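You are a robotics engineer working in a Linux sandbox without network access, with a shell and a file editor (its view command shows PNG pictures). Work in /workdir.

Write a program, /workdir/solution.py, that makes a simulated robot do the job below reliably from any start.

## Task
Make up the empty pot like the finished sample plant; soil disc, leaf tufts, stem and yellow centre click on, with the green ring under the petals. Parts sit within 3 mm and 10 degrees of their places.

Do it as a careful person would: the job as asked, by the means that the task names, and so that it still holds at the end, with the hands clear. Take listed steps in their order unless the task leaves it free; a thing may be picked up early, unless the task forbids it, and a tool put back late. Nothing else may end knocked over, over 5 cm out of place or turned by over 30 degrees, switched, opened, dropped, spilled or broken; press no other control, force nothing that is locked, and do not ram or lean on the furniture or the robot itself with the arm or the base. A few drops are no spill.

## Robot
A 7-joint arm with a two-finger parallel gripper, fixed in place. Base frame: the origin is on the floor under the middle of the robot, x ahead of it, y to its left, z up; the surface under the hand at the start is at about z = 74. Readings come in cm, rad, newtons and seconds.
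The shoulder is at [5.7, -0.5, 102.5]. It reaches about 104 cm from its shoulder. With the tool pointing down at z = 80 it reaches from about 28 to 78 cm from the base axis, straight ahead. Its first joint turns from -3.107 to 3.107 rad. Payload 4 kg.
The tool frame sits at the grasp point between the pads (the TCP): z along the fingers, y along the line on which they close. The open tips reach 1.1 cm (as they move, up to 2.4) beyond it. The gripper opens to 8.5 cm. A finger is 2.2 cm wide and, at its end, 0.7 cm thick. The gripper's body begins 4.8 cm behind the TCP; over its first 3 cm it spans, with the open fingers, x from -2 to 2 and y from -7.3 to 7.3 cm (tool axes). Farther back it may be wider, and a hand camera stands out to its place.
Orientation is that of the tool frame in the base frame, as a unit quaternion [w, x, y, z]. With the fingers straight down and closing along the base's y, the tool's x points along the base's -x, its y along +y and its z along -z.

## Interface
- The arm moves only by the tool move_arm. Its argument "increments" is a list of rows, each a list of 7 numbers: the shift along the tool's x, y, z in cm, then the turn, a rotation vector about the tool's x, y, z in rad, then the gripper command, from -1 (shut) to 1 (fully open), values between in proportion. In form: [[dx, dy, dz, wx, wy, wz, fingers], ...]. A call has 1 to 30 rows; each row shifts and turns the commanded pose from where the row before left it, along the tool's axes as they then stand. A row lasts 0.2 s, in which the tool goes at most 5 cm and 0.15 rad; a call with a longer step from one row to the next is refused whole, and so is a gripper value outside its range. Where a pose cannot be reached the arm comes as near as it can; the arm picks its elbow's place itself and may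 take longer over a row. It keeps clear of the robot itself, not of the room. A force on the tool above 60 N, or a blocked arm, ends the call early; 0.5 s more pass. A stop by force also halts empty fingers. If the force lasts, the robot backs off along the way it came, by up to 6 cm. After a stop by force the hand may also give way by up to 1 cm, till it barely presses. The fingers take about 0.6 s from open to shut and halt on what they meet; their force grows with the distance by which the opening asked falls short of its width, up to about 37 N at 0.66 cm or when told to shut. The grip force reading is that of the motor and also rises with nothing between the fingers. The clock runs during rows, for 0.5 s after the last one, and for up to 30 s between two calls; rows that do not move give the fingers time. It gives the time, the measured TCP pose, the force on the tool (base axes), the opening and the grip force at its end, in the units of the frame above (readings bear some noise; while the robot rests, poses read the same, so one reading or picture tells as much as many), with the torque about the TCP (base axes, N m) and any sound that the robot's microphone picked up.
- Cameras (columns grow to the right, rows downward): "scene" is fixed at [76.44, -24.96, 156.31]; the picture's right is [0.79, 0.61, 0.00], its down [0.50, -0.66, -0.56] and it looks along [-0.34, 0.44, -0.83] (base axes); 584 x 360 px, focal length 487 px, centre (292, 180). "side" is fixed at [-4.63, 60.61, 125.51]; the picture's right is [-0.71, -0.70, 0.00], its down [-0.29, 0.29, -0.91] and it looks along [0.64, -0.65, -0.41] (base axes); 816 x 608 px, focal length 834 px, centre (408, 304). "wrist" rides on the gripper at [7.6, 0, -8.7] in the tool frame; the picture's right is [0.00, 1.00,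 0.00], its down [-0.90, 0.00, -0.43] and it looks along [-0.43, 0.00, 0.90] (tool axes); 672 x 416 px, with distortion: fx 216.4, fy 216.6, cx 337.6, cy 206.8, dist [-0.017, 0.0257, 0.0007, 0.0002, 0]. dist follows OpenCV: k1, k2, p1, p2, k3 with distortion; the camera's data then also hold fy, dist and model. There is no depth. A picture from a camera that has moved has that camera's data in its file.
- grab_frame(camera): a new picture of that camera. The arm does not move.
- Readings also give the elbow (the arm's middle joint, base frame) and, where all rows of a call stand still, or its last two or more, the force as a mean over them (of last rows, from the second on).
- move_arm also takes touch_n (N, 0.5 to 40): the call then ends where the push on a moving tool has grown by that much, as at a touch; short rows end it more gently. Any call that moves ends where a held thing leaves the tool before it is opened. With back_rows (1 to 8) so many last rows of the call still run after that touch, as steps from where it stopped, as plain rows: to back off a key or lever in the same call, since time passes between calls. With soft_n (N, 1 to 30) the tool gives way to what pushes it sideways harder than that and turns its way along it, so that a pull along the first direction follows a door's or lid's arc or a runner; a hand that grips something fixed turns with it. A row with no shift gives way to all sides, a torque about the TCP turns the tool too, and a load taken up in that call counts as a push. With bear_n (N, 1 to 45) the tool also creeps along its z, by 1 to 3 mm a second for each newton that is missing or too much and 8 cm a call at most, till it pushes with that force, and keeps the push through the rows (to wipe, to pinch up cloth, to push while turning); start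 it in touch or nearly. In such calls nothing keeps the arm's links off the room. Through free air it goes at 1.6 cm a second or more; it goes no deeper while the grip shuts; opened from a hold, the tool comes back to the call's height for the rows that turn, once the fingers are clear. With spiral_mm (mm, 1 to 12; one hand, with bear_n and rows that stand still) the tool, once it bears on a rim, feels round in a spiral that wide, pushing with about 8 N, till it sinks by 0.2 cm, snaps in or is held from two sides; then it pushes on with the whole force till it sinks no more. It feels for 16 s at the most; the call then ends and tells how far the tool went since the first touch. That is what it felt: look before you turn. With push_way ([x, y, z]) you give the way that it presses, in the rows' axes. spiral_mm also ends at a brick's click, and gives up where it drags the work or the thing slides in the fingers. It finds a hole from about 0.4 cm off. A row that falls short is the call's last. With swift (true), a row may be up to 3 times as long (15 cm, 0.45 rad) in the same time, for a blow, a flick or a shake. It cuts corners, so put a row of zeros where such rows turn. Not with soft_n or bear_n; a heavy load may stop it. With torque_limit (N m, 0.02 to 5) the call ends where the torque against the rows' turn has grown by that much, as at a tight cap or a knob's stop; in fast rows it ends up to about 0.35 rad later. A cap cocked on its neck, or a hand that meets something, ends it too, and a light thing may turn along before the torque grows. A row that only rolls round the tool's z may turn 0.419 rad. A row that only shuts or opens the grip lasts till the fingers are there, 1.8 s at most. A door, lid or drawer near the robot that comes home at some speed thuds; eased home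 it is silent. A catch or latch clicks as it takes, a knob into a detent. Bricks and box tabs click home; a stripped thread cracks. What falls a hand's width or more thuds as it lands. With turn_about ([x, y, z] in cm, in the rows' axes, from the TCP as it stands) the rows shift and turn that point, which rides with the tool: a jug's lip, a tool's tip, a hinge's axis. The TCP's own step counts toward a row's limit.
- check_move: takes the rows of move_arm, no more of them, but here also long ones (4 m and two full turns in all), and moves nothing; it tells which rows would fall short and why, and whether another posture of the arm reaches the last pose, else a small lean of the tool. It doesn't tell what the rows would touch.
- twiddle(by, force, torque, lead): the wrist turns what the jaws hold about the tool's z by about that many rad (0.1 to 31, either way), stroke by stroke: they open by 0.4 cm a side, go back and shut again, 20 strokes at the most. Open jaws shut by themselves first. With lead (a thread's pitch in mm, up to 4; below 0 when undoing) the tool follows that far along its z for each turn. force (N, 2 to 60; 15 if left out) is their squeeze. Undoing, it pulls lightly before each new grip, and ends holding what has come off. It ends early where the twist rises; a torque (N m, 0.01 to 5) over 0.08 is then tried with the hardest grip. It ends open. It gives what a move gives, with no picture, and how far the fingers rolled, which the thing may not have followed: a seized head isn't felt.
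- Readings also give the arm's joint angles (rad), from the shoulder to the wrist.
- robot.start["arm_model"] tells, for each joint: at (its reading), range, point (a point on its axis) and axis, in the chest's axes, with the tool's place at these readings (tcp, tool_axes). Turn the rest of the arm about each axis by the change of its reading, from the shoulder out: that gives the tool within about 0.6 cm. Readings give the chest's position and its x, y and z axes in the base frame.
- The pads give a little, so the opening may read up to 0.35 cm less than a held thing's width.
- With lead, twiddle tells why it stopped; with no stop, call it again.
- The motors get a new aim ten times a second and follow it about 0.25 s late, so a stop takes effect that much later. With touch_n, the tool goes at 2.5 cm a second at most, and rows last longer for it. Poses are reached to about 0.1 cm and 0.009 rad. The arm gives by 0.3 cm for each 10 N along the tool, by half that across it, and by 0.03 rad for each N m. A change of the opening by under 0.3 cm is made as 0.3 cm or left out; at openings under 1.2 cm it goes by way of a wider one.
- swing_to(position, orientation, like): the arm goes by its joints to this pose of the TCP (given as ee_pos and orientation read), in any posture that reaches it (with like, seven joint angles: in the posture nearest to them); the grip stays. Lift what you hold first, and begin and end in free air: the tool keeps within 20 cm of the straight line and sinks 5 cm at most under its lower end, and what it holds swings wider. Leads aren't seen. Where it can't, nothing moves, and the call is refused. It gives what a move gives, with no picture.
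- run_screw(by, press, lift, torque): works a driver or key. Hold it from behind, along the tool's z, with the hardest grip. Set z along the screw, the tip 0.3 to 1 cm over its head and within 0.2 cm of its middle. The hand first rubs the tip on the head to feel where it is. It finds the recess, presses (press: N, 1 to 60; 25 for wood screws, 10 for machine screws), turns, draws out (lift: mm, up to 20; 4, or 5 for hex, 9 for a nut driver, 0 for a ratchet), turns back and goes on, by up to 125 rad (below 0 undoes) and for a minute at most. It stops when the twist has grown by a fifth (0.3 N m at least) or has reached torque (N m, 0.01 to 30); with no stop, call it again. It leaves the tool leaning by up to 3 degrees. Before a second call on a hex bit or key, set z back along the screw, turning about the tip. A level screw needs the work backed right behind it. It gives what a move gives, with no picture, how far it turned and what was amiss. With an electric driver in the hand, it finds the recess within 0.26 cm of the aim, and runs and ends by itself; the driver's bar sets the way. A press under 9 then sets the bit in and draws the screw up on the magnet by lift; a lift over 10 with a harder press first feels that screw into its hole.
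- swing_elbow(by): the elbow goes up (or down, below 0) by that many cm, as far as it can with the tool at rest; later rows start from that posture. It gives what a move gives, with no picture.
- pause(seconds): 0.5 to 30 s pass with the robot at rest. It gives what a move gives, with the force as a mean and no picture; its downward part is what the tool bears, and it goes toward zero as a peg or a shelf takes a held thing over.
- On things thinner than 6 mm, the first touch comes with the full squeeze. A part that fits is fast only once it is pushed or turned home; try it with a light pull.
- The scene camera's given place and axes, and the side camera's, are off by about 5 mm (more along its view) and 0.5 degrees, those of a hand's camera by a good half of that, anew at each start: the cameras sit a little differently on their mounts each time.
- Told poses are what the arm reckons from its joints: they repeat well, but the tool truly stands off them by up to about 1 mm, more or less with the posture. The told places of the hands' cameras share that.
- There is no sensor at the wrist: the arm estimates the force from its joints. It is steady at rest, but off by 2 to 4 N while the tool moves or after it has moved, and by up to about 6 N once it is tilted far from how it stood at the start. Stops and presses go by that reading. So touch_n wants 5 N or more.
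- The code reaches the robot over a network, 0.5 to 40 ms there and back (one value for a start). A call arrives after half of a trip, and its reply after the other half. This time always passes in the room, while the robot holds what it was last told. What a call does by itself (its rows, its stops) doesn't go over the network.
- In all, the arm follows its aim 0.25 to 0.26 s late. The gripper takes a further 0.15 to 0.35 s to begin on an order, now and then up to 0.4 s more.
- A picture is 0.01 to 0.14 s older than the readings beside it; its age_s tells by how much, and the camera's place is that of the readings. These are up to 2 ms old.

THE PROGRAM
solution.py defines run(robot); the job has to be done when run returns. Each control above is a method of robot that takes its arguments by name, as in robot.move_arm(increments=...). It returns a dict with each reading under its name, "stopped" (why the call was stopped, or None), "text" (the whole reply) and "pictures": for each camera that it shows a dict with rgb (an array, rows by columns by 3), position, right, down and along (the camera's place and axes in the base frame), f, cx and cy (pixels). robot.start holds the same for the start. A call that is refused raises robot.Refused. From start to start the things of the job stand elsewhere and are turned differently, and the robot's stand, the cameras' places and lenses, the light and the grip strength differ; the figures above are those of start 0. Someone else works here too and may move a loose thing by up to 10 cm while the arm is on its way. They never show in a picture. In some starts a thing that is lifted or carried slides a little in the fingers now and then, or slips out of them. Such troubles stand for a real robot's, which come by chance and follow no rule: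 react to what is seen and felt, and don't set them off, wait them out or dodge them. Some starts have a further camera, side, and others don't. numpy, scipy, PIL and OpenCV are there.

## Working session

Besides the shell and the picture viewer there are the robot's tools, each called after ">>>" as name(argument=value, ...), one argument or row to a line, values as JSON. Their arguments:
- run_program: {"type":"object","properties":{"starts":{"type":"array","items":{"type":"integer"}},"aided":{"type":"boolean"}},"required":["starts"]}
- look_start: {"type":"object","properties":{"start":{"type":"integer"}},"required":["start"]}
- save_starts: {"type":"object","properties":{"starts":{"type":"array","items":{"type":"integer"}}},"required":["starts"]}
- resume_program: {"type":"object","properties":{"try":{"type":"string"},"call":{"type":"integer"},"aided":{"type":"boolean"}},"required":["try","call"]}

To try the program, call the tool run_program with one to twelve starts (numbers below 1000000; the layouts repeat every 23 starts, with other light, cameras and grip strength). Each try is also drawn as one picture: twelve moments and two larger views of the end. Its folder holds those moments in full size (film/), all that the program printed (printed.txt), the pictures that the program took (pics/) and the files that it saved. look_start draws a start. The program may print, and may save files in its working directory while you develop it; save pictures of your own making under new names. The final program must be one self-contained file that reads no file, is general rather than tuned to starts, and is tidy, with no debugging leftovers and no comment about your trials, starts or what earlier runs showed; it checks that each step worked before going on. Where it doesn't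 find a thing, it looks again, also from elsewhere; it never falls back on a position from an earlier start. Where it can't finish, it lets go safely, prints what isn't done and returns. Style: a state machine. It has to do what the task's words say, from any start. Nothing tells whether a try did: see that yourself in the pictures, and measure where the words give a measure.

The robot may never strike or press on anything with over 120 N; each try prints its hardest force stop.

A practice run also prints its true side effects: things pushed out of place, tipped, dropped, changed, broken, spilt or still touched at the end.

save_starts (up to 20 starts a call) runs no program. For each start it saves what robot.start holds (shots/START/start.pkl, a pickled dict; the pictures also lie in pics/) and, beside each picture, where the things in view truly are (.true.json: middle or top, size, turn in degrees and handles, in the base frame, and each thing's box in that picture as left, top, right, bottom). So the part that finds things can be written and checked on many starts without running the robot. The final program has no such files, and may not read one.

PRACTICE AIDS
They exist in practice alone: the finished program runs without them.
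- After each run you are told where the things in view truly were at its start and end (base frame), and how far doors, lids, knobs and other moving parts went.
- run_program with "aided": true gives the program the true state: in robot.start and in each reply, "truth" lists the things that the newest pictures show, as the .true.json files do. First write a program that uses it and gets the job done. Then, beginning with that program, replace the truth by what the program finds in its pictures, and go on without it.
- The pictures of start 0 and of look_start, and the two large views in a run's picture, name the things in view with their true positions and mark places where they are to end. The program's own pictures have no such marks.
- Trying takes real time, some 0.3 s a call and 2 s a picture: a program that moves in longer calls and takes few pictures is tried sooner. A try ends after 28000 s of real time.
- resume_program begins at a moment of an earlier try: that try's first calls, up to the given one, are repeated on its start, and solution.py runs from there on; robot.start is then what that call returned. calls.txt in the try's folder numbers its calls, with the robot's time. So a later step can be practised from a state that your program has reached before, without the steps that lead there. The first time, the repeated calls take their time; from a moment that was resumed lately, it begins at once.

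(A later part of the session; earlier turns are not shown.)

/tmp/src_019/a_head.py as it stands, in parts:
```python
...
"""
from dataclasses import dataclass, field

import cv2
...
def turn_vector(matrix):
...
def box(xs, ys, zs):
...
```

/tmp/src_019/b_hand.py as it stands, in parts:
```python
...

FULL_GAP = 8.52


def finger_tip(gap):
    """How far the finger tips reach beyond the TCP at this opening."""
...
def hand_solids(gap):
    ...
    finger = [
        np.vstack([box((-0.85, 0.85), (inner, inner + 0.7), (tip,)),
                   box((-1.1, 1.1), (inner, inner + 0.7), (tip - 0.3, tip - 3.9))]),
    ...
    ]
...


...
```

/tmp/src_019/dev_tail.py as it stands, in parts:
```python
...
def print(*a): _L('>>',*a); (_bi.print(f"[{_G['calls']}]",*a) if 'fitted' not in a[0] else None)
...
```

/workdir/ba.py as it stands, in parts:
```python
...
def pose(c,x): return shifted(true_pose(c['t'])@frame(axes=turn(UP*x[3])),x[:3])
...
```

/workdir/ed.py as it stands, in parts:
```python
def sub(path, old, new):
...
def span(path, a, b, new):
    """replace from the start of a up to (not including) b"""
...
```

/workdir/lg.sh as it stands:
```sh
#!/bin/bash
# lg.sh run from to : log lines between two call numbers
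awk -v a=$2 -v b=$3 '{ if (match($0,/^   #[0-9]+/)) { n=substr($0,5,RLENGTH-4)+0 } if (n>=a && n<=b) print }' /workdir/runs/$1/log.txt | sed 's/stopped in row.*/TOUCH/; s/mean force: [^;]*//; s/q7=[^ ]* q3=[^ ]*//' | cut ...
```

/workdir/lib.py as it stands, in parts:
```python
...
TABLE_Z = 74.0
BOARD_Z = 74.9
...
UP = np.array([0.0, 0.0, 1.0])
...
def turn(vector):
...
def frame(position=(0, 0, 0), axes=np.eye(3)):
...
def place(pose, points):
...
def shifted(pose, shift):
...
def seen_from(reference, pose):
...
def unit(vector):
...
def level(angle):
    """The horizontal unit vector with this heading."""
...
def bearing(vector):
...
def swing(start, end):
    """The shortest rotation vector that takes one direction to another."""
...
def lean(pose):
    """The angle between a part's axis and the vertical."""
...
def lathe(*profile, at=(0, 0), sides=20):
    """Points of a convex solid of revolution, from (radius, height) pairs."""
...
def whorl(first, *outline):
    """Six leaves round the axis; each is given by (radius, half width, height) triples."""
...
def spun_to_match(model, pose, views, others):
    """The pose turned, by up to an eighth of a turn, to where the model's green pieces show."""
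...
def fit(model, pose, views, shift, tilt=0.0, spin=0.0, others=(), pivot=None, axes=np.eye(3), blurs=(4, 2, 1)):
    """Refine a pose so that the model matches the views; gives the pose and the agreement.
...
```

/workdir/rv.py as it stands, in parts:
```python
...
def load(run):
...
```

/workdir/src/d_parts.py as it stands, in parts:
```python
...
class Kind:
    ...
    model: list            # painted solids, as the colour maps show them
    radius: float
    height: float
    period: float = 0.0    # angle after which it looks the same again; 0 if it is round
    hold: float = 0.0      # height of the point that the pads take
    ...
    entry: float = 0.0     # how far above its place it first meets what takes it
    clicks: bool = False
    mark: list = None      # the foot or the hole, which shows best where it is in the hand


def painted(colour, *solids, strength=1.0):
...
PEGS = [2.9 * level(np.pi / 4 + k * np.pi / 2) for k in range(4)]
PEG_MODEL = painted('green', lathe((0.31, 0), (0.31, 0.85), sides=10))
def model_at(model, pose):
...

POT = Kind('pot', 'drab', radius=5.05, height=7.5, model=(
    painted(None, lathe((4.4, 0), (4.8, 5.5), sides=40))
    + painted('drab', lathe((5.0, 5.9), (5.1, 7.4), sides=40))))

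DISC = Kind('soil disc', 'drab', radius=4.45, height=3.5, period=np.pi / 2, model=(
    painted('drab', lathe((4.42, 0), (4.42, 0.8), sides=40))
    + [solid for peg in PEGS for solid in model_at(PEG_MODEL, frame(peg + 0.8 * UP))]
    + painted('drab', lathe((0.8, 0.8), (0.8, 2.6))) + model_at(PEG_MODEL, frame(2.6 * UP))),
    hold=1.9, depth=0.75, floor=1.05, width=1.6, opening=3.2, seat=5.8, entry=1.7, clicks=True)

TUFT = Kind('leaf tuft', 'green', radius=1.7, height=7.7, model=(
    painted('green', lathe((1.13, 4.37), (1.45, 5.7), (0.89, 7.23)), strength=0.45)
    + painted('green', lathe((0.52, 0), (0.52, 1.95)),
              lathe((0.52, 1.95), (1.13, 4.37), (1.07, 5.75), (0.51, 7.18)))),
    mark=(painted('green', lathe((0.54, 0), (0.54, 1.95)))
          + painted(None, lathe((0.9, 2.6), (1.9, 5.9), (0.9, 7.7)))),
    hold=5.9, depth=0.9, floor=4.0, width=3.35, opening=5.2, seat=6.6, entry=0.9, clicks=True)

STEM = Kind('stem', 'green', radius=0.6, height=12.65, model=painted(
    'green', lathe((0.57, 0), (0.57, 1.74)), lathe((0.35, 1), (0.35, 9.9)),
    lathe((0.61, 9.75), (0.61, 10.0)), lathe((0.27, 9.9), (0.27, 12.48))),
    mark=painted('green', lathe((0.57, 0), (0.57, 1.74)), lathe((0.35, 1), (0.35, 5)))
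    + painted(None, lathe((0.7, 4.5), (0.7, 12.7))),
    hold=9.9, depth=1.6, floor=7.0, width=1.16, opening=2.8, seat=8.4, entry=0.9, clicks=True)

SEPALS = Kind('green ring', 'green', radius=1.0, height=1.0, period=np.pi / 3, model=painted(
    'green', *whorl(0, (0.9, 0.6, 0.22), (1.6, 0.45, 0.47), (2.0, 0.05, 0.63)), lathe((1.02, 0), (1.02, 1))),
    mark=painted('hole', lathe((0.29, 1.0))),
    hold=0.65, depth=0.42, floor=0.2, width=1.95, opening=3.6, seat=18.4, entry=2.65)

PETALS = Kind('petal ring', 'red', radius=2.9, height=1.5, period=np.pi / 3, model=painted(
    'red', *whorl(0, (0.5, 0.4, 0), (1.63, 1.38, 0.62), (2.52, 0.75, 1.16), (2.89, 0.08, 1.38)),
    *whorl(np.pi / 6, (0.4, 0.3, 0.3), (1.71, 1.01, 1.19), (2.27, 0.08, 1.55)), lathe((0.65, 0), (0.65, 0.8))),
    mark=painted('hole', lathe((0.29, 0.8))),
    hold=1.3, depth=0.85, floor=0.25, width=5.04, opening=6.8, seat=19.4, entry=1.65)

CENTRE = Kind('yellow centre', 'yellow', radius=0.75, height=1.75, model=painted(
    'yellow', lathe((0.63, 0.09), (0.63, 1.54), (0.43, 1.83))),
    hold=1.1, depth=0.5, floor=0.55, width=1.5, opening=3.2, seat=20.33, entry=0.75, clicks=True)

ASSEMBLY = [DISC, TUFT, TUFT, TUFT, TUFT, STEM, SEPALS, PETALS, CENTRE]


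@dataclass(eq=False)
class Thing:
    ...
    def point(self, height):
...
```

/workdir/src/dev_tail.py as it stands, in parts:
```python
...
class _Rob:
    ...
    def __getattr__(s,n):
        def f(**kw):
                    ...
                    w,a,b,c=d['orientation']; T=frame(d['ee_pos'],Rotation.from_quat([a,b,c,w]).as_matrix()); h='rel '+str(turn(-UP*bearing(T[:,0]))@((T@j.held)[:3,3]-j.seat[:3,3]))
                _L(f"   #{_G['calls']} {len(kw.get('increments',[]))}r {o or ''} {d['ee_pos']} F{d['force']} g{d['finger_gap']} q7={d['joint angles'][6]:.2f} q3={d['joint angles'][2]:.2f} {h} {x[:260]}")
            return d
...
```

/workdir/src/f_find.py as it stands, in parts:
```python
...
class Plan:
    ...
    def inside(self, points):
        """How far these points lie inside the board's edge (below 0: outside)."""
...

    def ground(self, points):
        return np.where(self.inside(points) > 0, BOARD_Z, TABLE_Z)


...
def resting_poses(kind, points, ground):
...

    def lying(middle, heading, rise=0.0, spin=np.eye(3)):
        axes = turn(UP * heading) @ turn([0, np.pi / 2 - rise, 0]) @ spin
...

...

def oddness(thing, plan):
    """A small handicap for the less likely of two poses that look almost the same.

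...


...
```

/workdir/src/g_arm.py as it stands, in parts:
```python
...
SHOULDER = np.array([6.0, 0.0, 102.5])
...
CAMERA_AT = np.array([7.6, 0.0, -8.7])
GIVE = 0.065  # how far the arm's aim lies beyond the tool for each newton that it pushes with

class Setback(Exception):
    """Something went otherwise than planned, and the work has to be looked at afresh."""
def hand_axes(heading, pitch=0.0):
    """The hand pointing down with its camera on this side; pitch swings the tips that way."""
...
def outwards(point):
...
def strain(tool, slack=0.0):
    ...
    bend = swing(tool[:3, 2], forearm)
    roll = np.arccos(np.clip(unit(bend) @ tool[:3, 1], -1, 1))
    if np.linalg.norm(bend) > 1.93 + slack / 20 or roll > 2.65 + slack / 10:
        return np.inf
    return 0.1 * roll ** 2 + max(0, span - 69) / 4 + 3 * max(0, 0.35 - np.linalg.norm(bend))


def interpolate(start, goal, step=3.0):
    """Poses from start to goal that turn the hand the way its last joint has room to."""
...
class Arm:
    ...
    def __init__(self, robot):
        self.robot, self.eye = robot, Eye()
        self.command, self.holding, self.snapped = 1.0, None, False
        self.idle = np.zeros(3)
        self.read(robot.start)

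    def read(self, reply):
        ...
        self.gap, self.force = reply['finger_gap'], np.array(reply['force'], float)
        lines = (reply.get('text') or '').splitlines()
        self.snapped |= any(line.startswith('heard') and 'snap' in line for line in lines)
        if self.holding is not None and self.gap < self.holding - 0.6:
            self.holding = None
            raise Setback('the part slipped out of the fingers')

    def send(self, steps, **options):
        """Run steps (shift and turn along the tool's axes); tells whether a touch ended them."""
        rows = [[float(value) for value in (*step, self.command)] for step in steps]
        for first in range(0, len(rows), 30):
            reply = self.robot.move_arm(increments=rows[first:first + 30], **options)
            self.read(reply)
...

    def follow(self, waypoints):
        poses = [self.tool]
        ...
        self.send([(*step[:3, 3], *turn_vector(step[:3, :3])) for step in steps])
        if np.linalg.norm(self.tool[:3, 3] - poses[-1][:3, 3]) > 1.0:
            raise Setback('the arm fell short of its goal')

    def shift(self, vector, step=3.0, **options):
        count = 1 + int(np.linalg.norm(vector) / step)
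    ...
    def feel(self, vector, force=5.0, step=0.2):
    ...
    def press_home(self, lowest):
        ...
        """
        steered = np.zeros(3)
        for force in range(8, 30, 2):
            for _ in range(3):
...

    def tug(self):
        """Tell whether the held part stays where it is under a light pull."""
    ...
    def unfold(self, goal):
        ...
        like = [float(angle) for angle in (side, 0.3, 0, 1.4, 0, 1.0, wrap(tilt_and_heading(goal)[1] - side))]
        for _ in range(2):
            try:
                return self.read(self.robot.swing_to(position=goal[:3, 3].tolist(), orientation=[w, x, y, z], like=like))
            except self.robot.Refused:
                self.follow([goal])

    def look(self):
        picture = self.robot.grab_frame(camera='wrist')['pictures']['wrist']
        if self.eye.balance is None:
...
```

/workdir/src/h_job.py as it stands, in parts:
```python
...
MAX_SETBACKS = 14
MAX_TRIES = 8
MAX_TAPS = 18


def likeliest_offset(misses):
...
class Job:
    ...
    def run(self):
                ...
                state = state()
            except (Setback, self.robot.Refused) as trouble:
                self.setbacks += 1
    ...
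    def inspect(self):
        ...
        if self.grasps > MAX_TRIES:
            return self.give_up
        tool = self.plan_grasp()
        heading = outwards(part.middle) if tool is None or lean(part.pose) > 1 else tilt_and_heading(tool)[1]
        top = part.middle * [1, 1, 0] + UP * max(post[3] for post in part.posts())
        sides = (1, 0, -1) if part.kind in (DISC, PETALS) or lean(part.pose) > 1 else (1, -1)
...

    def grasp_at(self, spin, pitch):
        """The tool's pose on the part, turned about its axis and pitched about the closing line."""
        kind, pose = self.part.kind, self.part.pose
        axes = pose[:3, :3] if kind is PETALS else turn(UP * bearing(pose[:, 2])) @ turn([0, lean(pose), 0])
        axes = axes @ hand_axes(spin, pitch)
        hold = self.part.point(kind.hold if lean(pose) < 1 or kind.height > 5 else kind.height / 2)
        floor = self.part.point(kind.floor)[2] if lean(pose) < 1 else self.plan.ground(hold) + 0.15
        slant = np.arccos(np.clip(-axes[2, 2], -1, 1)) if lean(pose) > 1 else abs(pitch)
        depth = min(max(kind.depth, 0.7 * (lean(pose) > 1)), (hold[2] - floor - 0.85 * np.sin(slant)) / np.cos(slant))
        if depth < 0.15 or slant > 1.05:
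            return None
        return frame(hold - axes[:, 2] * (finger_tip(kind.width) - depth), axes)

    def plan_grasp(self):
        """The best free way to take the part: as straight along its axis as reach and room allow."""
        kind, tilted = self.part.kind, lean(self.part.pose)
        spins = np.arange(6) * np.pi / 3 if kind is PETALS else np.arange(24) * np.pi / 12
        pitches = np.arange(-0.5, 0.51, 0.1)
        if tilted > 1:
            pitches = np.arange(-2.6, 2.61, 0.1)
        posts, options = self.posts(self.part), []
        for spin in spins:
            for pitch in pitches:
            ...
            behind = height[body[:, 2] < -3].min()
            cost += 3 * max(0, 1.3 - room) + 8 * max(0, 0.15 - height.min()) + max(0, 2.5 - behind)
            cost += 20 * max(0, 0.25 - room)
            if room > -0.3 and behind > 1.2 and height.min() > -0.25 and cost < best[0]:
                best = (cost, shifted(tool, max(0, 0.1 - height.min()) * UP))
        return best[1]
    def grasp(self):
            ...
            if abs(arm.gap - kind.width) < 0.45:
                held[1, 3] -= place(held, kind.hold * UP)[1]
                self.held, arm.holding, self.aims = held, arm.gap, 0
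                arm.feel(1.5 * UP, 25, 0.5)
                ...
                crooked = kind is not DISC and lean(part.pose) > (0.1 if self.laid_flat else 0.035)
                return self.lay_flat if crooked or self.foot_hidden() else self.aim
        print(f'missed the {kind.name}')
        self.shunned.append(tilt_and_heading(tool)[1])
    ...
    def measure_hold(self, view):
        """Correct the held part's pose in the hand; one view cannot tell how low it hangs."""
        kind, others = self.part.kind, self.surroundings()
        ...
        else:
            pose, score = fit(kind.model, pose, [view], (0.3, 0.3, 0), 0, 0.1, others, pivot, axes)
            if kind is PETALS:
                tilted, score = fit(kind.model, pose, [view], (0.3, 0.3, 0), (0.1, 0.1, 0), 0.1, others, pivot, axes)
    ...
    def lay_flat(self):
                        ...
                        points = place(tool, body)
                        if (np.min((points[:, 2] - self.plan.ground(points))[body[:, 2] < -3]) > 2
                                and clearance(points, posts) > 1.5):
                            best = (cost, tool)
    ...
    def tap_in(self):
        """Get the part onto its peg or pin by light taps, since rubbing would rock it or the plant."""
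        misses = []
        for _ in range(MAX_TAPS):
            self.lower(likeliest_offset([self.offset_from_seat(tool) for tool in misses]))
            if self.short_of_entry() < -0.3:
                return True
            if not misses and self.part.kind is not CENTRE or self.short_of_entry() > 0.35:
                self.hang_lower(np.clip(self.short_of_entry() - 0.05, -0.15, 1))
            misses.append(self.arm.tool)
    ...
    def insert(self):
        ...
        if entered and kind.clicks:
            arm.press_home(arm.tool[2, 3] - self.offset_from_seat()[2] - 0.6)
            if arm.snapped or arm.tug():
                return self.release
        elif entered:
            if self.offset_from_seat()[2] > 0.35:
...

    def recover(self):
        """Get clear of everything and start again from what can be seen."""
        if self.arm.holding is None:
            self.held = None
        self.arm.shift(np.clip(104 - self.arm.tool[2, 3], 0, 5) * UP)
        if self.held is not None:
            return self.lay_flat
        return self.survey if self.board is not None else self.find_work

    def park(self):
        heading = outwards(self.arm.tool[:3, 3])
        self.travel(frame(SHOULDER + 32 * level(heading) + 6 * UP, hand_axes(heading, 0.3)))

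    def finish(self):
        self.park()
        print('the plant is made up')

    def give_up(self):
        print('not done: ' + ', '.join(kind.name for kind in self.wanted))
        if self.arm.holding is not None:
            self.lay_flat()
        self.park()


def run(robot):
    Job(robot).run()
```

View /workdir/v/a.png

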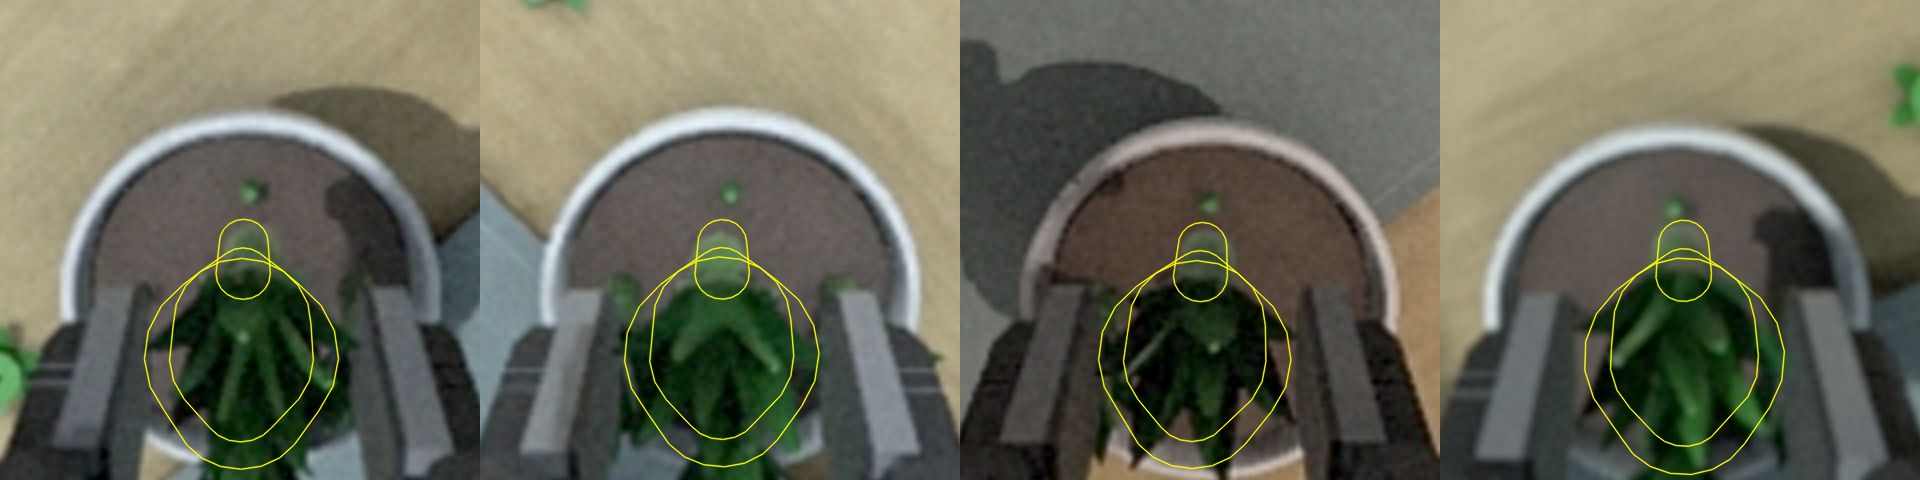

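```bash
cd /workdir && cat > t1.py <<'E'
from rv import *
for r,i in (('021_start6',32),('021_start6',37),('021_start9',24),('021_start19',32),('022_start30',40),('022_start28',None),('022_start38',None)):
    V=load(r)
    for k in ([i] if i else [k for k,v in enumerate(V) if v.s['tag']=='aim' and v.s['kind']=='leaf tuft']):
        v=V[k]; pose=v.tool@v.s['held']; out=f"{r} {k} pitch {v.s['held'][0,2]:.2f}"
        for R in (1.9,1.7,1.55):
            mark=painted('green', lathe((0.54, 0), (0.54, 1.95)))+ painted(None, lathe((0.8, 2.6), (R, 5.9), (0.9, 7.7)))
            ahead = unit(np.cross(v.tool[:3, 1], pose[:3, 2])); axes = np.array([ahead, np.cross(pose[:3, 2], ahead), pose[:3, 2]]).T
            p,s=fit(mark,pose,[v],(0,0,0),(.1,.1,0),0,(),TUFT.hold*UP,axes)
            out+=f" | {s:.2f} {(seen_from(v.tool,p)-v.s['held'])[:2,3]}"
        print(out)
E
python3 t1.py; ./lg.sh 021_start6 148 250 150 | grep "touch_n': 5.0\|== insert"; ./lg.sh 021_start9 102 135 150 | grep "touch_n': 5.0\|== insert"
```

```text
021_start6 32 pitch 0.20 | 0.22 [-0.23  0.16] | 0.64 [-0.25  0.15] | 0.64 [-0.25  0.15]
021_start6 37 pitch 0.20 | 0.00 [-0.23 -0.05] | 0.56 [-0.35 -0.05] | 0.62 [-0.36 -0.06]
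021_start9 24 pitch 0.20 | 0.06 [-0.23 -0.08] | 0.65 [-0.27  0.08] | 0.65 [-0.28  0.08]
021_start19 32 pitch 0.20 | 0.18 [ 0.11 -0.15] | 0.21 [-0.15 -0.17] | 0.21 [-0.17 -0.18]
022_start30 40 pitch 0.00 | 0.84 [-0.22 -0.15] | 0.84 [-0.22 -0.15] | 0.84 [-0.22 -0.15]
022_start28 29 pitch 0.00 | 0.82 [0.01 0.01] | 0.82 [0.01 0.01] | 0.82 [0.01 0.01]
022_start28 34 pitch -0.01 | 0.83 [-0.06 -0.13] | 0.83 [-0.06 -0.13] | 0.83 [-0.06 -0.13]
022_start28 39 pitch -0.00 | 0.82 [-0.01  0.09] | 0.82 [-0.01  0.09] | 0.82 [-0.01  0.09]
022_start28 44 pitch 0.09 | 0.80 [-0.19  0.01] | 0.80 [-0.19  0.02] | 0.80 [-0.19  0.02]
022_start38 19 pitch 0.00 | 0.81 [0.09 0.02] | 0.81 [0.09 0.02] | 0.81 [0.09 0.02]
022_start38 24 pitch 0.00 | 0.80 [-0.25 -0.05] | 0.80 [-0.25 -0.05] | 0.80 [-0.26 -0.05]
022_start38 29 pitch -0.00 | 0.83 [ 0.06 -0.24] | 0.82 [ 0.06 -0.24] | 0.82 [ 0.06 -0.24]
022_start38 34 pitch 0.00 | 0.75 [-0.11 -0.28] | 0.75 [-0.1  -0.28] | 0.75 [-0.1  -0.28]
== insert leaf tuft t=222.4 call=148
   #151 12r {'touch_n': 5.0} [46.33, 3.41, 88.79] F[-0.7, -0.5, 0.0] g3.39  rel [ 0.07 -0.03  0.98] TOUCH
   #154 12r {'touch_n': 5.0} [46.39, 3.25, 88.79] F[-1.7, -0.7, 1.8] g3.39  rel [-0.09  0.04  0.95] TOUCH
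   #158 12r {'touch_n': 5.0} [46.49, 3.5, 88.8] F[-0.4, -0.5, 2.1] g3.39  rel [-0.06 -0.2   0.96] TOUCH
   #161 12r {'touch_n': 5.0} [46.16, 3.26, 88.04] F[0.7, 0.4, 1.2] g3.39  rel [0.07 0.19 0.2 ] TOUCH
== insert leaf tuft t=273.2 call=188
   #192 12r {'touch_n': 5.0} [46.45, -0.04, 88.79] F[-1.2, 0.0, 1.7] g3.39  rel [-0.07 -0.    1.01] TOUCH
   #195 12r {'touch_n': 5.0} [46.34, -0.17, 88.77] F[-0.2, -0.9, 1.1] g3.39  rel [ 0.07 -0.06  0.93] TOUCH
   #200 12r {'touch_n': 5.0} [46.43, -0.24, 88.76] F[0.0, -0.6, 0.3] g3.39  rel [0.05 0.05 0.92] TOUCH
   #203 12r {'touch_n': 5.0} [46.59, -0.26, 88.75] F[-1.0, -0.4, 1.3] g3.39  rel [-0.04  0.18  0.91] TOUCH
   #207 12r {'touch_n': 5.0} [46.39, 0.05, 88.75] F[0.8, -1.8, 0.3] g3.39  rel [-0.06 -0.18  0.91] TOUCH
   #210 12r {'touch_n': 5.0} [46.33, -0.34, 88.78] F[-1.5, -1.9, 1.7] g3.39  rel [0.21 0.11 0.94] TOUCH
   #214 12r {'touch_n': 5.0} [46.59, -0.13, 88.78] F[0.0, -1.9, 1.6] g3.39  rel [-0.13  0.09  0.94] TOUCH
   #217 12r {'touch_n': 5.0} [46.24, -0.3, 88.76] F[-0.4, -1.5, 1.2] g3.39  rel [0.24 0.02 0.92] TOUCH
   #220 12r {'touch_n': 5.0} [46.19, -0.16, 88.77] F[-0.5, -1.0, 1.3] g3.39  rel [ 0.16 -0.19  0.93] TOUCH
   #223 12r {'touch_n': 5.0} [46.47, 0.07, 88.78] F[0.2, -1.2, 0.3] g3.39  rel [-0.19 -0.08  0.94] TOUCH
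   #226 12r {'touch_n': 5.0} [46.52, -0.32, 88.78] F[-0.6, -1.1, 0.5] g3.39  rel [0.06 0.23 0.94] TOUCH
   #229 12r {'touch_n': 5.0} [46.74, -0.06, 88.78] F[-0.2, -1.5, 2.5] g3.39  rel [-0.27  0.16  0.94] TOUCH
   #234 12r {'touch_n': 5.0} [46.3, 0.05, 88.79] F[-0.8, -1.6, 0.6] g3.39  rel [-0.04 -0.23  0.95] TOUCH
   #237 12r {'touch_n': 5.0} [46.64, 0.01, 88.74] F[-0.7, -1.5, 1.8] g3.39  rel [-0.25  0.04  0.9 ] TOUCH
   #242 12r {'touch_n': 5.0} [46.31, 0.19, 88.76] F[-1.2, 0.7, 0.7] g3.39  rel [-0.2  -0.24  0.92] TOUCH
   #245 12r {'touch_n': 5.0} [46.83, -0.21, 88.77] F[-0.2, -0.4, 0.1] g3.39  rel [-0.22  0.31  0.93] TOUCH
   #248 12r {'touch_n': 5.0} [46.24, -0.3, 88.0] F[-0.6, -1.2, 2.5] g3.39  rel [ 0.25 -0.03  0.16] TOUCH
== insert leaf tuft t=162.9 call=102
   #106 12r {'touch_n': 5.0} [63.56, 4.27, 89.63] F[2.3, 0.5, -0.3] g3.28  rel [-0.05 -0.02  0.94] TOUCH
   #109 12r {'touch_n': 5.0} [63.7, 4.17, 89.63] F[0.3, 1.5, 2.3] g3.28  rel [0.06 0.03 0.95] TOUCH
   #112 12r {'touch_n': 5.0} [63.56, 4.07, 89.62] F[0.7, 2.5, 0.6] g3.28  rel [ 0.07 -0.17  0.94] TOUCH
   #117 12r {'touch_n': 5.0} [63.63, 4.37, 89.63] F[0.1, 1.2, 1.0] g3.28  rel [-0.06  0.1   0.95] TOUCH
   #122 12r {'touch_n': 5.0} [63.4, 4.2, 89.63] F[0.1, 0.2, 0.9] g3.28  rel [-0.19 -0.13  0.95] TOUCH
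   #125 12r {'touch_n': 5.0} [63.75, 4.1, 88.86] F[0.4, 0.3, 0.7] g3.28  rel [ 0.21 -0.    0.18] TOUCH
```

```bash
cd /workdir && cp -r src src_022 && cat ed.py && cat > e1.py <<'E'
from ed import *
# ---- parts
sub('d_parts.py',"""    radius: float
    height: float
""","""    hull: list             # (radius, height) pairs of the shape that it rests on
    radius: float
    height: float
""")
sub('d_parts.py',"""    clicks: bool = False
""","""    clicks: bool = False
    lying: float = np.pi / 2  # lean of its axis when it lies on its side
""")
sub('d_parts.py',"POT = Kind('pot', 'drab', radius=5.05, height=7.5, model=(","POT = Kind('pot', 'drab', hull=[(4.4, 0), (5.05, 7.5)], radius=5.05, height=7.5, model=(")
span('d_parts.py',"DISC = Kind(","ASSEMBLY = [",'''DISC = Kind(
    'soil disc', 'drab', hull=[(4.42, 0), (4.42, 0.8), (0.3, 3.5)], radius=4.45, height=3.5, period=np.pi / 2,
    model=(painted('drab', lathe((4.42, 0), (4.42, 0.8), sides=40))
           + [solid for peg in PEGS for solid in model_at(PEG_MODEL, frame(peg + 0.8 * UP))]
           + painted('drab', lathe((0.8, 0.8), (0.8, 2.6))) + model_at(PEG_MODEL, frame(2.6 * UP))),
    hold=1.9, depth=0.75, floor=1.05, width=1.6, opening=3.2, seat=5.8, entry=1.7, clicks=True)

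TUFT = Kind(
    'leaf tuft', 'green', hull=[(0.57, 0), (1.1, 3), (1.65, 5.9), (0.4, 7.7)], radius=1.7, height=7.7, lying=1.39,
    model=(painted('green', lathe((1.13, 4.37), (1.45, 5.7), (0.89, 7.23)), strength=0.45)
           + painted('green', lathe((0.52, 0), (0.52, 1.95)),
                     lathe((0.52, 1.95), (1.13, 4.37), (1.07, 5.75), (0.51, 7.18)))),
    mark=(painted('green', lathe((0.54, 0), (0.54, 1.95)))
          + painted(None, lathe((0.8, 2.6), (1.7, 5.9), (0.9, 7.7)))),
    hold=5.9, depth=0.9, floor=4.0, width=3.35, opening=5.2, seat=6.6, entry=0.9, clicks=True)

STEM = Kind(
    'stem', 'green', hull=[(0.6, 0), (0.6, 1.7), (0.35, 4), (0.35, 7), (0.6, 10), (0.24, 12.65)],
    radius=0.6, height=12.65,
    model=painted('green', lathe((0.57, 0), (0.57, 1.74)), lathe((0.35, 1), (0.35, 9.9)),
                  lathe((0.61, 9.75), (0.61, 10.0)), lathe((0.27, 9.9), (0.27, 12.48))),
    mark=(painted('green', lathe((0.57, 0), (0.57, 1.74)), lathe((0.35, 1), (0.35, 5)))
          + painted(None, lathe((0.7, 4.5), (0.7, 12.7)))),
    hold=9.9, depth=1.6, floor=7.0, width=1.16, opening=2.8, seat=8.4, entry=0.9, clicks=True)

SEPALS = Kind(
    'green ring', 'green', hull=[(1, 0), (1, 1)], radius=1.0, height=1.0, period=np.pi / 3,
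    model=painted('green', *whorl(0, (0.9, 0.6, 0.22), (1.6, 0.45, 0.47), (2.0, 0.05, 0.63)),
                  lathe((1.02, 0), (1.02, 1))),
    mark=painted('hole', lathe((0.29, 1.0))),
    hold=0.65, depth=0.42, floor=0.2, width=1.95, opening=3.6, seat=18.4, entry=2.65)

PETALS = Kind(
    'petal ring', 'red', hull=[(0.65, 0), (2.75, 1.35), (2.2, 1.55)], radius=2.9, height=1.5, period=np.pi / 3,
    model=painted('red', *whorl(0, (0.5, 0.4, 0), (1.63, 1.38, 0.62), (2.52, 0.75, 1.16), (2.89, 0.08, 1.38)),
                  *whorl(np.pi / 6, (0.4, 0.3, 0.3), (1.71, 1.01, 1.19), (2.27, 0.08, 1.55)),
                  lathe((0.65, 0), (0.65, 0.8))),
    mark=painted('hole', lathe((0.29, 0.8))),
    hold=1.3, depth=0.85, floor=0.25, width=5.04, opening=6.8, seat=19.4, entry=1.65)

CENTRE = Kind(
    'yellow centre', 'yellow', hull=[(0.75, 0), (0.75, 1.45), (0.5, 1.75)], radius=0.75, height=1.75,
    model=painted('yellow', lathe((0.63, 0.09), (0.63, 1.54), (0.43, 1.83))),
    hold=1.1, depth=0.5, floor=0.55, width=1.5, opening=3.2, seat=20.33, entry=0.75, clicks=True)

''')
# ---- finding
sub('f_find.py',"""    def ground(self, points):
        return np.where(self.inside(points) > 0, BOARD_Z, TABLE_Z)
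""","""    def ground(self, points, margin=0.0):
        return np.where(self.inside(points) > margin, BOARD_Z, TABLE_Z)

    def hover(self, kind, pose):
        \"\"\"How far a part is above the ground (below 0: sunk in); the board's edge is not known exactly.\"\"\"
        points = place(pose, lathe(*kind.hull))
        return min((np.min(points[:, 2] - self.ground(points, margin)) for margin in (-0.6, 0, 0.6)), key=abs)
""")
span('f_find.py',"    def lying(middle, heading","def oddness",'''    def lying(middle, heading, spin=np.eye(3)):
        axes = turn(UP * heading) @ turn([0, kind.lying, 0]) @ spin
        return frame(middle - axes[:, 2] * kind.height / 2, axes)

    if kind in (SEPALS, CENTRE):
        poses += [lying(centre + kind.radius * UP, heading, spin)
                  for heading in np.arange(12) * np.pi / 6 for spin in spins]
    if kind in (TUFT, STEM) and len(points) > 10:
        offsets = (points - centre) * [1, 1, 0]
        along = np.linalg.svd(offsets, full_matrices=False)[2][0]
        low, high = np.min(offsets @ along), np.max(offsets @ along)
        if high - low > 0.4 * kind.height:
            middle = centre + along * (low + high) / 2 + (1.2 if kind is TUFT else 0.6) * UP
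            poses += [lying(middle, bearing(along * way)) for way in (1, -1)]
    return poses


def at_rest(kind, pose, plan):
    """The nearest pose in which a part stands or lies flat on the ground; None if it seems propped up."""
    middle = place(pose, kind.height / 2 * UP)
    on_edge = plan.inside(middle) < 0.7 and plan.inside(place(pose, lathe(*kind.hull))).max() > -0.3
    rest = min((0, kind.lying, np.pi), key=lambda angle: abs(angle - lean(pose)))
    if abs(rest - lean(pose)) > (0.04 if on_edge or kind is POT else 0.11):
        return None
    axis = np.sin(rest) * level(bearing(pose[:, 2])) + np.cos(rest) * UP
    flat = frame(middle - axis * kind.height / 2, turn(swing(pose[:3, 2], axis)) @ pose[:3, :3])
    hover = plan.hover(kind, flat)
    return shifted(flat, -hover * UP) if abs(hover) < 0.8 else None


def settle(kind, pose, views, others, plan):
    """Fit a loose part; it scores the less the farther it is from resting on the ground."""
    spin = 0.3 if kind.period else 0
    lying = 1 < lean(pose) < 2
    if lying:
        rise = 0.08 if kind.height > 5 else 0
        axes = turn(UP * bearing(pose[:, 2]))
        pose, score = fit(kind.model, pose, views, (1, 1, 0.2), (0, rise, 0.3), spin, others, axes=axes)
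    else:
        tilt = 0.15 if kind in (POT, DISC, PETALS) else 0
        pose, score = fit(kind.model, pose, views, (1, 1, 0.4), (tilt, tilt, 0), spin, others)
        if kind is DISC:
            pose = spun_to_match(kind.model, pose, views, others)
            pose, score = fit(kind.model, pose, views, (1, 1, 0.4), (tilt, tilt, 0), spin, others, blurs=(2, 1))
    flat = at_rest(kind, pose, plan)
    if flat is not None:
        pose, score = fit(kind.model, flat, views, (0.5, 0.5, 0), (0, 0, 0.1 * lying), spin, others, blurs=(2, 1))
    hover = abs(plan.hover(kind, pose))
    return pose, (score - 0.15 * max(hover - 0.3, 0)) * (hover < 1.3 and not 0.55 < lean(pose) < 1.1)


''')
# ---- arm
sub('g_arm.py',"""    roll = np.arccos(np.clip(unit(bend) @ tool[:3, 1], -1, 1))
    if np.linalg.norm(bend) > 1.93 + slack / 20 or roll > 2.65 + slack / 10:
        return np.inf
""","""    twist, roll = np.arccos(np.clip([level(bearing(wrist) - np.pi / 2), tool[:3, 1]] @ unit(bend), -1, 1))
    if np.linalg.norm(bend) > 1.93 + slack / 20 or max(roll, twist + 0.7) > 2.65 + slack / 10:
        return np.inf
""")
sub('g_arm.py',"""        self.command, self.holding, self.snapped = 1.0, None, False
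""","""        self.command, self.holding, self.heard = 1.0, None, ''
""")
sub('g_arm.py',"""        lines = (reply.get('text') or '').splitlines()
        self.snapped |= any(line.startswith('heard') and 'snap' in line for line in lines)
        if self.holding is not None and self.gap < self.holding - 0.6:
            self.holding = None
            raise Setback('the part slipped out of the fingers')
""","""        self.joints = reply['joint angles']
        self.heard += ' '.join(line for line in (reply.get('text') or '').splitlines() if line.startswith('heard'))
        if self.holding is not None and self.gap < self.holding - 0.6:
            self.holding = None
            raise Setback('the part slipped in the fingers')

    @property
    def snapped(self):
        return 'snap' in self.heard

    @property
    def contorted(self):
        \"\"\"Whether the elbow has wandered far from the top, or the wrist has turned over.\"\"\"
        return abs(self.joints[2]) > 1.5 or abs(self.joints[4]) > 2.3 or self.joints[5] < 0
""")
span('g_arm.py',"        steered = np.zeros(3)\n","    def tug(self)",'''        start, steered = self.tool[:3, 3], np.zeros(3)
        for force in range(8, 30, 2):
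            for _ in range(3):
                drift = (self.tool[:3, 3] - start) * [1, 1, 0]
                relaxed = drift + 0.06 * self.load * [1, 1, 0]
                step = unit(relaxed) * min(np.linalg.norm(relaxed), 0.14) - drift
                if np.linalg.norm(step) > 0.085 and not self.snapped:
                    self.shift(step)
                    steered += step
            if self.snapped or self.tool[2, 3] < lowest or np.linalg.norm(steered) > 0.8:
                break
            self.bear(force)
        self.shift(GIVE * (self.load[2] - 1.5) * UP - steered)

''')
sub('g_arm.py',"""        for _ in range(2):
            try:
                return self.read(self.robot.swing_to(position=goal[:3, 3].tolist(), orientation=[w, x, y, z], like=like))
            except self.robot.Refused:
                self.follow([goal])
""","""        for _ in range(2):
            try:
                reply = self.robot.swing_to(position=goal[:3, 3].tolist(), orientation=[w, x, y, z], like=like)
                return self.read(reply)
            except self.robot.Refused:
                self.follow([goal], tolerance=np.inf)
""")
sub('g_arm.py',"def follow(self, waypoints):","def follow(self, waypoints, tolerance=1.0):")
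sub('g_arm.py',"poses[-1][:3, 3]) > 1.0:","poses[-1][:3, 3]) > tolerance:")
E
python3 e1.py && grep -n "joint angles" start0/* -r | head -3; python3 -c "
import pickle;d=pickle.load(open('/workdir/shots/0/start.pkl','rb'));print(d.keys());print(d['joint angles']);print([(j['range']) for j in d['arm_model']['joints']] if 'joints' in d['arm_model'] else d['arm_model'])"
```

```text
def sub(path, old, new):
    path='/workdir/src/'+path
    s=open(path).read()
    assert s.count(old)==1, (path, old[:80], s.count(old))
    open(path,'w').write(s.replace(old,new))
def span(path, a, b, new):
    """replace from the start of a up to (not including) b"""
    path='/workdir/src/'+path
    s=open(path).read()
    assert s.count(a)==1, (a, s.count(a))
    i=s.index(a); j=s.index(b,i+1) if b else len(s)
    open(path,'w').write(s[:i]+new+s[j:])
dict_keys(['stopped', 'text', 'clock', 'ee_pos', 'orientation', 'force', 'torque', 'finger_gap', 'gripper_force', 'joint angles', 'elbow', 'chest position', 'chest axes', 'pictures', 'arm_model'])
[-0.562, 0.415, -1.203, 1.353, 0.387, 1.627, 2.555]
{'at': [-0.56217, 0.41591, -1.20218, 1.35298, 0.38764, 1.62595, 2.55569], 'range': [[-3.05433, 3.05433], [-2.19911, 2.19911], [-3.05433, 3.05433], [0.03491, 2.53073], [-3.05433, 3.05433], [-2.04204, 2.04204], [-3.05433, 3.05433]], 'point': [[6.0, 0.0, -12.84], [5.71, -0.45, 0.0], [12.56, -5.52, 19.25], [19.42, -9.57, 38.73], [36.41, 2.43, 40.13], [45.21, 8.3, 40.72], [45.21, 8.31, 23.97]], 'axis': [[0.0, 0.0, 1.0], [0.5331, 0.8461, 0.0], [-0.3418, 0.2154, -0.9148], [-0.5299, 0.7597, 0.3768], [-0.8317, -0.5525, -0.0556], [-0.5533, 0.833, -0.0006], [-0.0006, 0.0003, 1.0]], 'slides': [False, False, False, False, False, False, False], 'tcp': [45.22, 8.3, 9.77], 'tool_axes': [[-1.0, -0.0004, -0.0006],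 [-0.0004, 1.0, -0.0003], [0.0006, -0.0003, -1.0]]}
```

```bash
cd /workdir && cat > e2.py <<'E'
from ed import *
sub('a_head.py',"from dataclasses import dataclass, field\n","from contextlib import suppress\nfrom dataclasses import dataclass, field\n")
sub('g_arm.py',"""        self.command, self.holding, self.heard = 1.0, None, ''
""","""        self.command, self.holding = 1.0, None
        self.snapped = self.popped = False
""")
span('g_arm.py',"        self.heard += ","        if self.holding is not None and","""        heard = ' '.join(line for line in (reply.get('text') or '').splitlines() if line.startswith('heard'))
        self.snapped |= 'snap' in heard
        self.popped |= 'pop' in heard
""")
sub('g_arm.py',"""    @property
    def snapped(self):
        return 'snap' in self.heard

""","")
span('g_arm.py',"    def follow(self","    def shift(self",'''    def follow(self, waypoints):
        poses = [self.tool]
        for waypoint in waypoints:
            poses += interpolate(poses[-1], waypoint, 3.5)[1:]
        for first in range(0, len(poses) - 1, MAX_ROWS):
            stretch = poses[first:first + MAX_ROWS + 1]
            steps = [seen_from(a, b) for a, b in zip(stretch, stretch[1:])]
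            self.send([(*step[:3, 3], *turn_vector(step[:3, :3])) for step in steps])
            if np.linalg.norm(self.tool[:3, 3] - stretch[-1][:3, 3]) > 1.0:
                raise Setback('the arm fell short of its goal')

''')
sub('g_arm.py',"""        for first in range(0, len(rows), 30):
            reply = self.robot.move_arm(increments=rows[first:first + 30], **options)""","""        for first in range(0, len(rows), MAX_ROWS):
            reply = self.robot.move_arm(increments=rows[first:first + MAX_ROWS], **options)""")
sub('g_arm.py',"GIVE = 0.065","MAX_ROWS = 30\nGIVE = 0.065")
sub('g_arm.py',"""                self.follow([goal], tolerance=np.inf)
""","""                with suppress(Setback):
                    self.follow([goal])
""")
# ---- job
sub('h_job.py',"MAX_TRIES = 8","MAX_TRIES = 12")
sub('h_job.py',"except (Setback, self.robot.Refused) as trouble:","except (Setback, self.robot.Refused, ValueError, cv2.error) as trouble:")
sub('h_job.py',"""    def look(self):
        \"\"\"A view in which""","""    def straighten(self):
        \"\"\"Take a contorted arm back to its usual posture, high above the table.\"\"\"
        if self.arm.contorted:
            heading = outwards(self.arm.tool[:3, 3])
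            station = frame(SHOULDER + 55 * level(heading) + 20 * UP, hand_axes(heading, 0.96))
            with suppress(Setback):
                self.travel(station)
            if self.arm.tool[2, 3] > SHOULDER[2]:
                self.arm.unfold(station)

    def look(self):
        \"\"\"A view in which""")
sub('h_job.py',"""            return self.give_up
        tool = self.plan_grasp()
""","""            return self.give_up
        self.straighten()
        tool = self.plan_grasp()
""")
span('h_job.py',"    def grasp_at(self","    def plan_grasp(self",'''    def grasp_at(self, spin, pitch):
        """The tool's pose on the part, turned about its axis and pitched about the closing line.

        A slanted pad reaches lowest with one corner, so a low part is taken near that corner.
        """
        kind, pose = self.part.kind, self.part.pose
        fallen = lean(pose) > 1
        axes = pose[:3, :3] if kind is PETALS else turn(UP * bearing(pose[:, 2])) @ turn([0, lean(pose), 0])
        axes = axes @ hand_axes(spin, pitch)
        slant = np.arccos(np.clip(-axes[2, 2], -1, 1)) if fallen else abs(pitch)
        if slant > 1.05:
            return None
        hold = self.part.point(kind.height / 2 if fallen and kind in (SEPALS, CENTRE) else kind.hold)
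        room = hold[2] - (self.plan.ground(hold) + SKIM if fallen else self.part.point(kind.floor)[2])
        from_edge = min(PAD_HALF_WIDTH, room / max(2 * np.sin(slant), 0.01))
        depth = min(max(kind.depth, 0.7 * fallen), (room - from_edge * np.sin(slant)) / np.cos(slant))
        if depth < 0.11:
            return None
        in_tool = [-np.sign(axes[2, 0]) * (PAD_HALF_WIDTH - from_edge), 0, finger_tip(kind.width) - depth]
        return frame(hold - axes @ in_tool, axes)

''')
sub('h_job.py',"MAX_TAPS = 18\n","MAX_TAPS = 18\nSKIM = 0.05  # how near the finger tips may come to the ground\n")
sub('b_hand.py',"FULL_GAP = 8.52\n","FULL_GAP = 8.52\nPAD_HALF_WIDTH = 0.85\n")
sub('b_hand.py',"box((-0.85, 0.85), (inner","box((-PAD_HALF_WIDTH, PAD_HALF_WIDTH), (inner")
sub('h_job.py',"""        pitches = np.arange(-0.5, 0.51, 0.1)
        if tilted > 1:
            pitches = np.arange(-2.6, 2.61, 0.1)
""","""        pitches = np.arange(-31, 32) / 10 if tilted > 1 else np.arange(-8, 9) / 10
""")
sub('h_job.py',"8 * max(0, 0.15 - height.min())","8 * max(0, (SKIM if tilted > 1 else 0.15) - height.min())")
sub('h_job.py',"max(0, 0.1 - height.min()) * UP","max(0, SKIM - height.min()) * UP")
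sub('h_job.py',"""                return self.lay_flat if crooked or self.foot_hidden() else self.aim
""","""                awkward = self.foot_hidden() or (abs(held[0, 2]) > 0.45 and not self.laid_flat)
                return self.lay_flat if crooked or awkward else self.aim
""")
sub('h_job.py',"""                held[1, 3] -= place(held, kind.hold * UP)[1]
""","""                held[1, 3] -= place(held, kind.hold * UP)[1]
""")
sub('h_job.py',"""            pose, score = fit(kind.model, pose, [view], (0.3, 0.3, 0), 0, 0.1, others, pivot, axes)
""","""            pose, score = fit(kind.model, pose, [view], (0.3, 0.3, 0.4 * (kind is DISC)), 0, 0.1, others, pivot, axes)
""")
sub('h_job.py',"one view cannot tell how low it hangs.","one view cannot tell how low a small one hangs.")
sub('h_job.py',"[body[:, 2] < -3]) > 2\n","[body[:, 2] < -3]) > 1.3\n")
sub('h_job.py',"""        misses = []
        for _ in range(MAX_TAPS):""","""        misses, entry = [], self.part.kind.entry
        for _ in range(MAX_TAPS):""")
sub('h_job.py',"if self.short_of_entry() < -0.3:","if self.short_of_entry() < -max(0.3, entry / 4):")
sub('h_job.py',"self.short_of_entry() - 0.05, -0.15, 1))","self.short_of_entry() - 0.05, -entry / 6, 1))")
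sub('h_job.py',"""            arm.press_home(arm.tool[2, 3] - self.offset_from_seat()[2] - 0.6)
            if arm.snapped or arm.tug():
                return self.release
""","""            grip, arm.holding = arm.holding, None
            arm.press_home(arm.tool[2, 3] - self.offset_from_seat()[2] - 0.6)
            if arm.snapped or arm.tug():
                return self.release
            arm.holding = grip
""")
span('h_job.py',"    def recover(self):","def run(robot):",'''    def recover(self):
        """Get clear of everything, put down what is still held and start again from what can be seen."""
        arm = self.arm
        arm.holding = None
        arm.shift(np.clip(104 - arm.tool[2, 3], 0, 5) * UP)
        self.straighten()
        if self.held is not None:
            arm.shut()
            if arm.gap > 0.6:
                arm.holding = arm.gap
                return self.lay_flat
        self.held = None
        return self.survey if self.board is not None else self.find_work

    def park(self):
        heading = outwards(self.arm.tool[:3, 3])
        self.travel(frame(SHOULDER + 32 * level(heading) + 6 * UP, hand_axes(heading, 0.3)))

    def finish(self):
        self.park()
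        print('not done: a part has popped loose again' if self.arm.popped else 'the plant is made up')

    def give_up(self):
        """Say what is left undone, put down what is held and get out of the way."""
        arm = self.arm
        print('not done: ' + ', '.join(kind.name for kind in self.wanted))
        with suppress(Setback, self.robot.Refused):
            if self.held is not None:
                self.lay_flat()
        if self.held is not None:
            self.held = arm.holding = None
            arm.feel((TABLE_Z + 3 - arm.tool[2, 3]) * UP, 5, 0.5)
            arm.open(self.part.kind.opening)
            arm.shift(10 * UP)
        self.park()


''')
# ---- dev
sub('dev_tail.py',"""q7={d['joint angles'][6]:.2f} q3={d['joint angles'][2]:.2f}""","""q={np.round(d['joint angles'][2:],1).tolist()}""")
E
python3 e2.py && sed -i 's/s\/q7=\[^ \]\* q3=\[^ \]\*\/\//s\/ QQ\/\//' lg.sh && cat build.py tfind.py summ2.py
```

```text
import sys,glob
src=''.join(open(f).read() for f in sorted(glob.glob('/workdir/src/[a-z]_*.py'))).rstrip()+'\n'
open('/workdir/lib.py','w').write(src)
if len(sys.argv)>1:
    if sys.argv[1]!='final': src+='\n\n'+open(f'/workdir/src/{sys.argv[1]}_tail.py').read()
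    open('/workdir/solution.py','w').write(src)
from ds import *
import time,sys
NM={'empty flower pot':POT,'soil disc':DISC,'leaf tuft':TUFT,'flower stem':STEM,'sepal ring':SEPALS,'petal ring':PETALS,'flower centre':CENTRE}
def match(th,T):
    c=[t for t in T if NM.get(t['name']) is th.kind]
    if not c: return f'{th.kind.name} NOTRUTH'
    t=min(c,key=lambda t:apart(t['centre'],th.middle)); d=th.middle-t['centre']
    return f"{th.kind.name.split()[-1][:4] if 'ring' not in th.kind.name else th.kind.name[:4]}[{th.score:.2f} {d[0]:.2f},{d[1]:.2f},{d[2]:.2f} {np.degrees(lean(th.pose)):.0f}/{t['tilt']}"+(f" h{np.degrees(bearing(th.pose[:,2])):.0f}" if lean(th.pose)>1 else '')+']'
if __name__=='__main__':
  for s in STARTS:
    V=views(s); t0=time.time(); B,size=find_board(V[:6]); T=[t for v in V[:6] for t in v.truth]
    tb=[t for t in T if t['name']=='plant kit board'][0]
    plan=Plan(B,(-45,-55),(35,60),0.3); plan.mark_table(V[:6]); cl=find_clutter(plan,V[:6]); th=find([POT]+ASSEMBLY,V[:6],plan,cl)
    print(s,'board',B[:2,3]-tb['centre'][:2],size,f'{time.time()-t0:.1f}s',[(len(c.posts()),c.top) for c in cl],len(th)); print('   S',' '.join(m for m in (match(t,T) for t in th) if 1) if len(sys.argv)>1 else ' '.join(match(t,T) for t in th if min(apart(t.middle,u['centre']) for u in T if NM.get(u['name']) is t.kind)>.5))
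    out=[];t0=time.time()
    for i in range(6,27,3):
        k=NM[V[i].tag]; p0=[t for t in T if t['name']==V[i].tag][0]['centre']; me=min((t for t in th if t.kind is k),key=lambda t:apart(t.middle,p0),default=None)
        r=find([k],V[i:i+2],plan,[t for t in th if t is not me]+cl,p0)
        out+=[match(t,V[i+1].truth) for t in r] or [k.name+' NONE']
    print('   C',' '.join(o for o in out if o[:4] in('soil','disc','gree','cent','peta')),len(out),f'{time.time()-t0:.1f}s')
"""compact verdict per try: snaps, pops, taps, side force, messages"""
import sys,re,glob
for d in sorted(sum((glob.glob(f"/workdir/runs/{a}"+("" if "start" in a else "*")) for a in sys.argv[1:]),[]),key=lambda d:(d.split('_')[0],int(d.split('start')[1]))):
    st='';part='';taps={};snaps=[];msgs=[];side={};n=0;key=None;call=0;flats=0
    for l in open(d+'/log.txt'):
        m=re.match(r'   #(\d+)',l)
        if m: call=int(m[1])
        if l.startswith('=='):
            st=l.split()[1]
            if st=='lay_flat': msgs.append(f'#{call}:flat')
        elif l.startswith('>>'):
            if 'fitted' in l: n+=1
            elif 'made up' not in l: msgs.append(f'#{call}:'+l[3:].strip())
        elif st=='insert' and ' rel ' in l:
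            F=[float(x) for x in re.search(r'F\[(.*?)\]',l)[1].split(',')]
            side[n]=max(side.get(n,0),(F[0]**2+F[1]**2)**.5)
            if 'touch_n' in l: taps[n]=taps.get(n,0)+1
            if 'heard' in l:
                h=l.split('heard: ')[1].strip(); snaps.append(f'{F[2]:.0f}' if h=='snap' else h.upper()+f'#{call}')
        elif 'heard' in l: msgs.append(f'#{call}:{st}:'+l.split('heard: ')[1].strip().upper())
        elif 'Traceback' in l: msgs.append('TRACEBACK')
    print(d.split('/')[-1],'fitted',n,'taps',' '.join(str(taps.get(k,0)) for k in range(9)),'| snaps',' '.join(snaps),'| side stem %.1f centre %.1f'%(side.get(5,0),side.get(8,0)),'|','; '.join(msgs)[:700])
```

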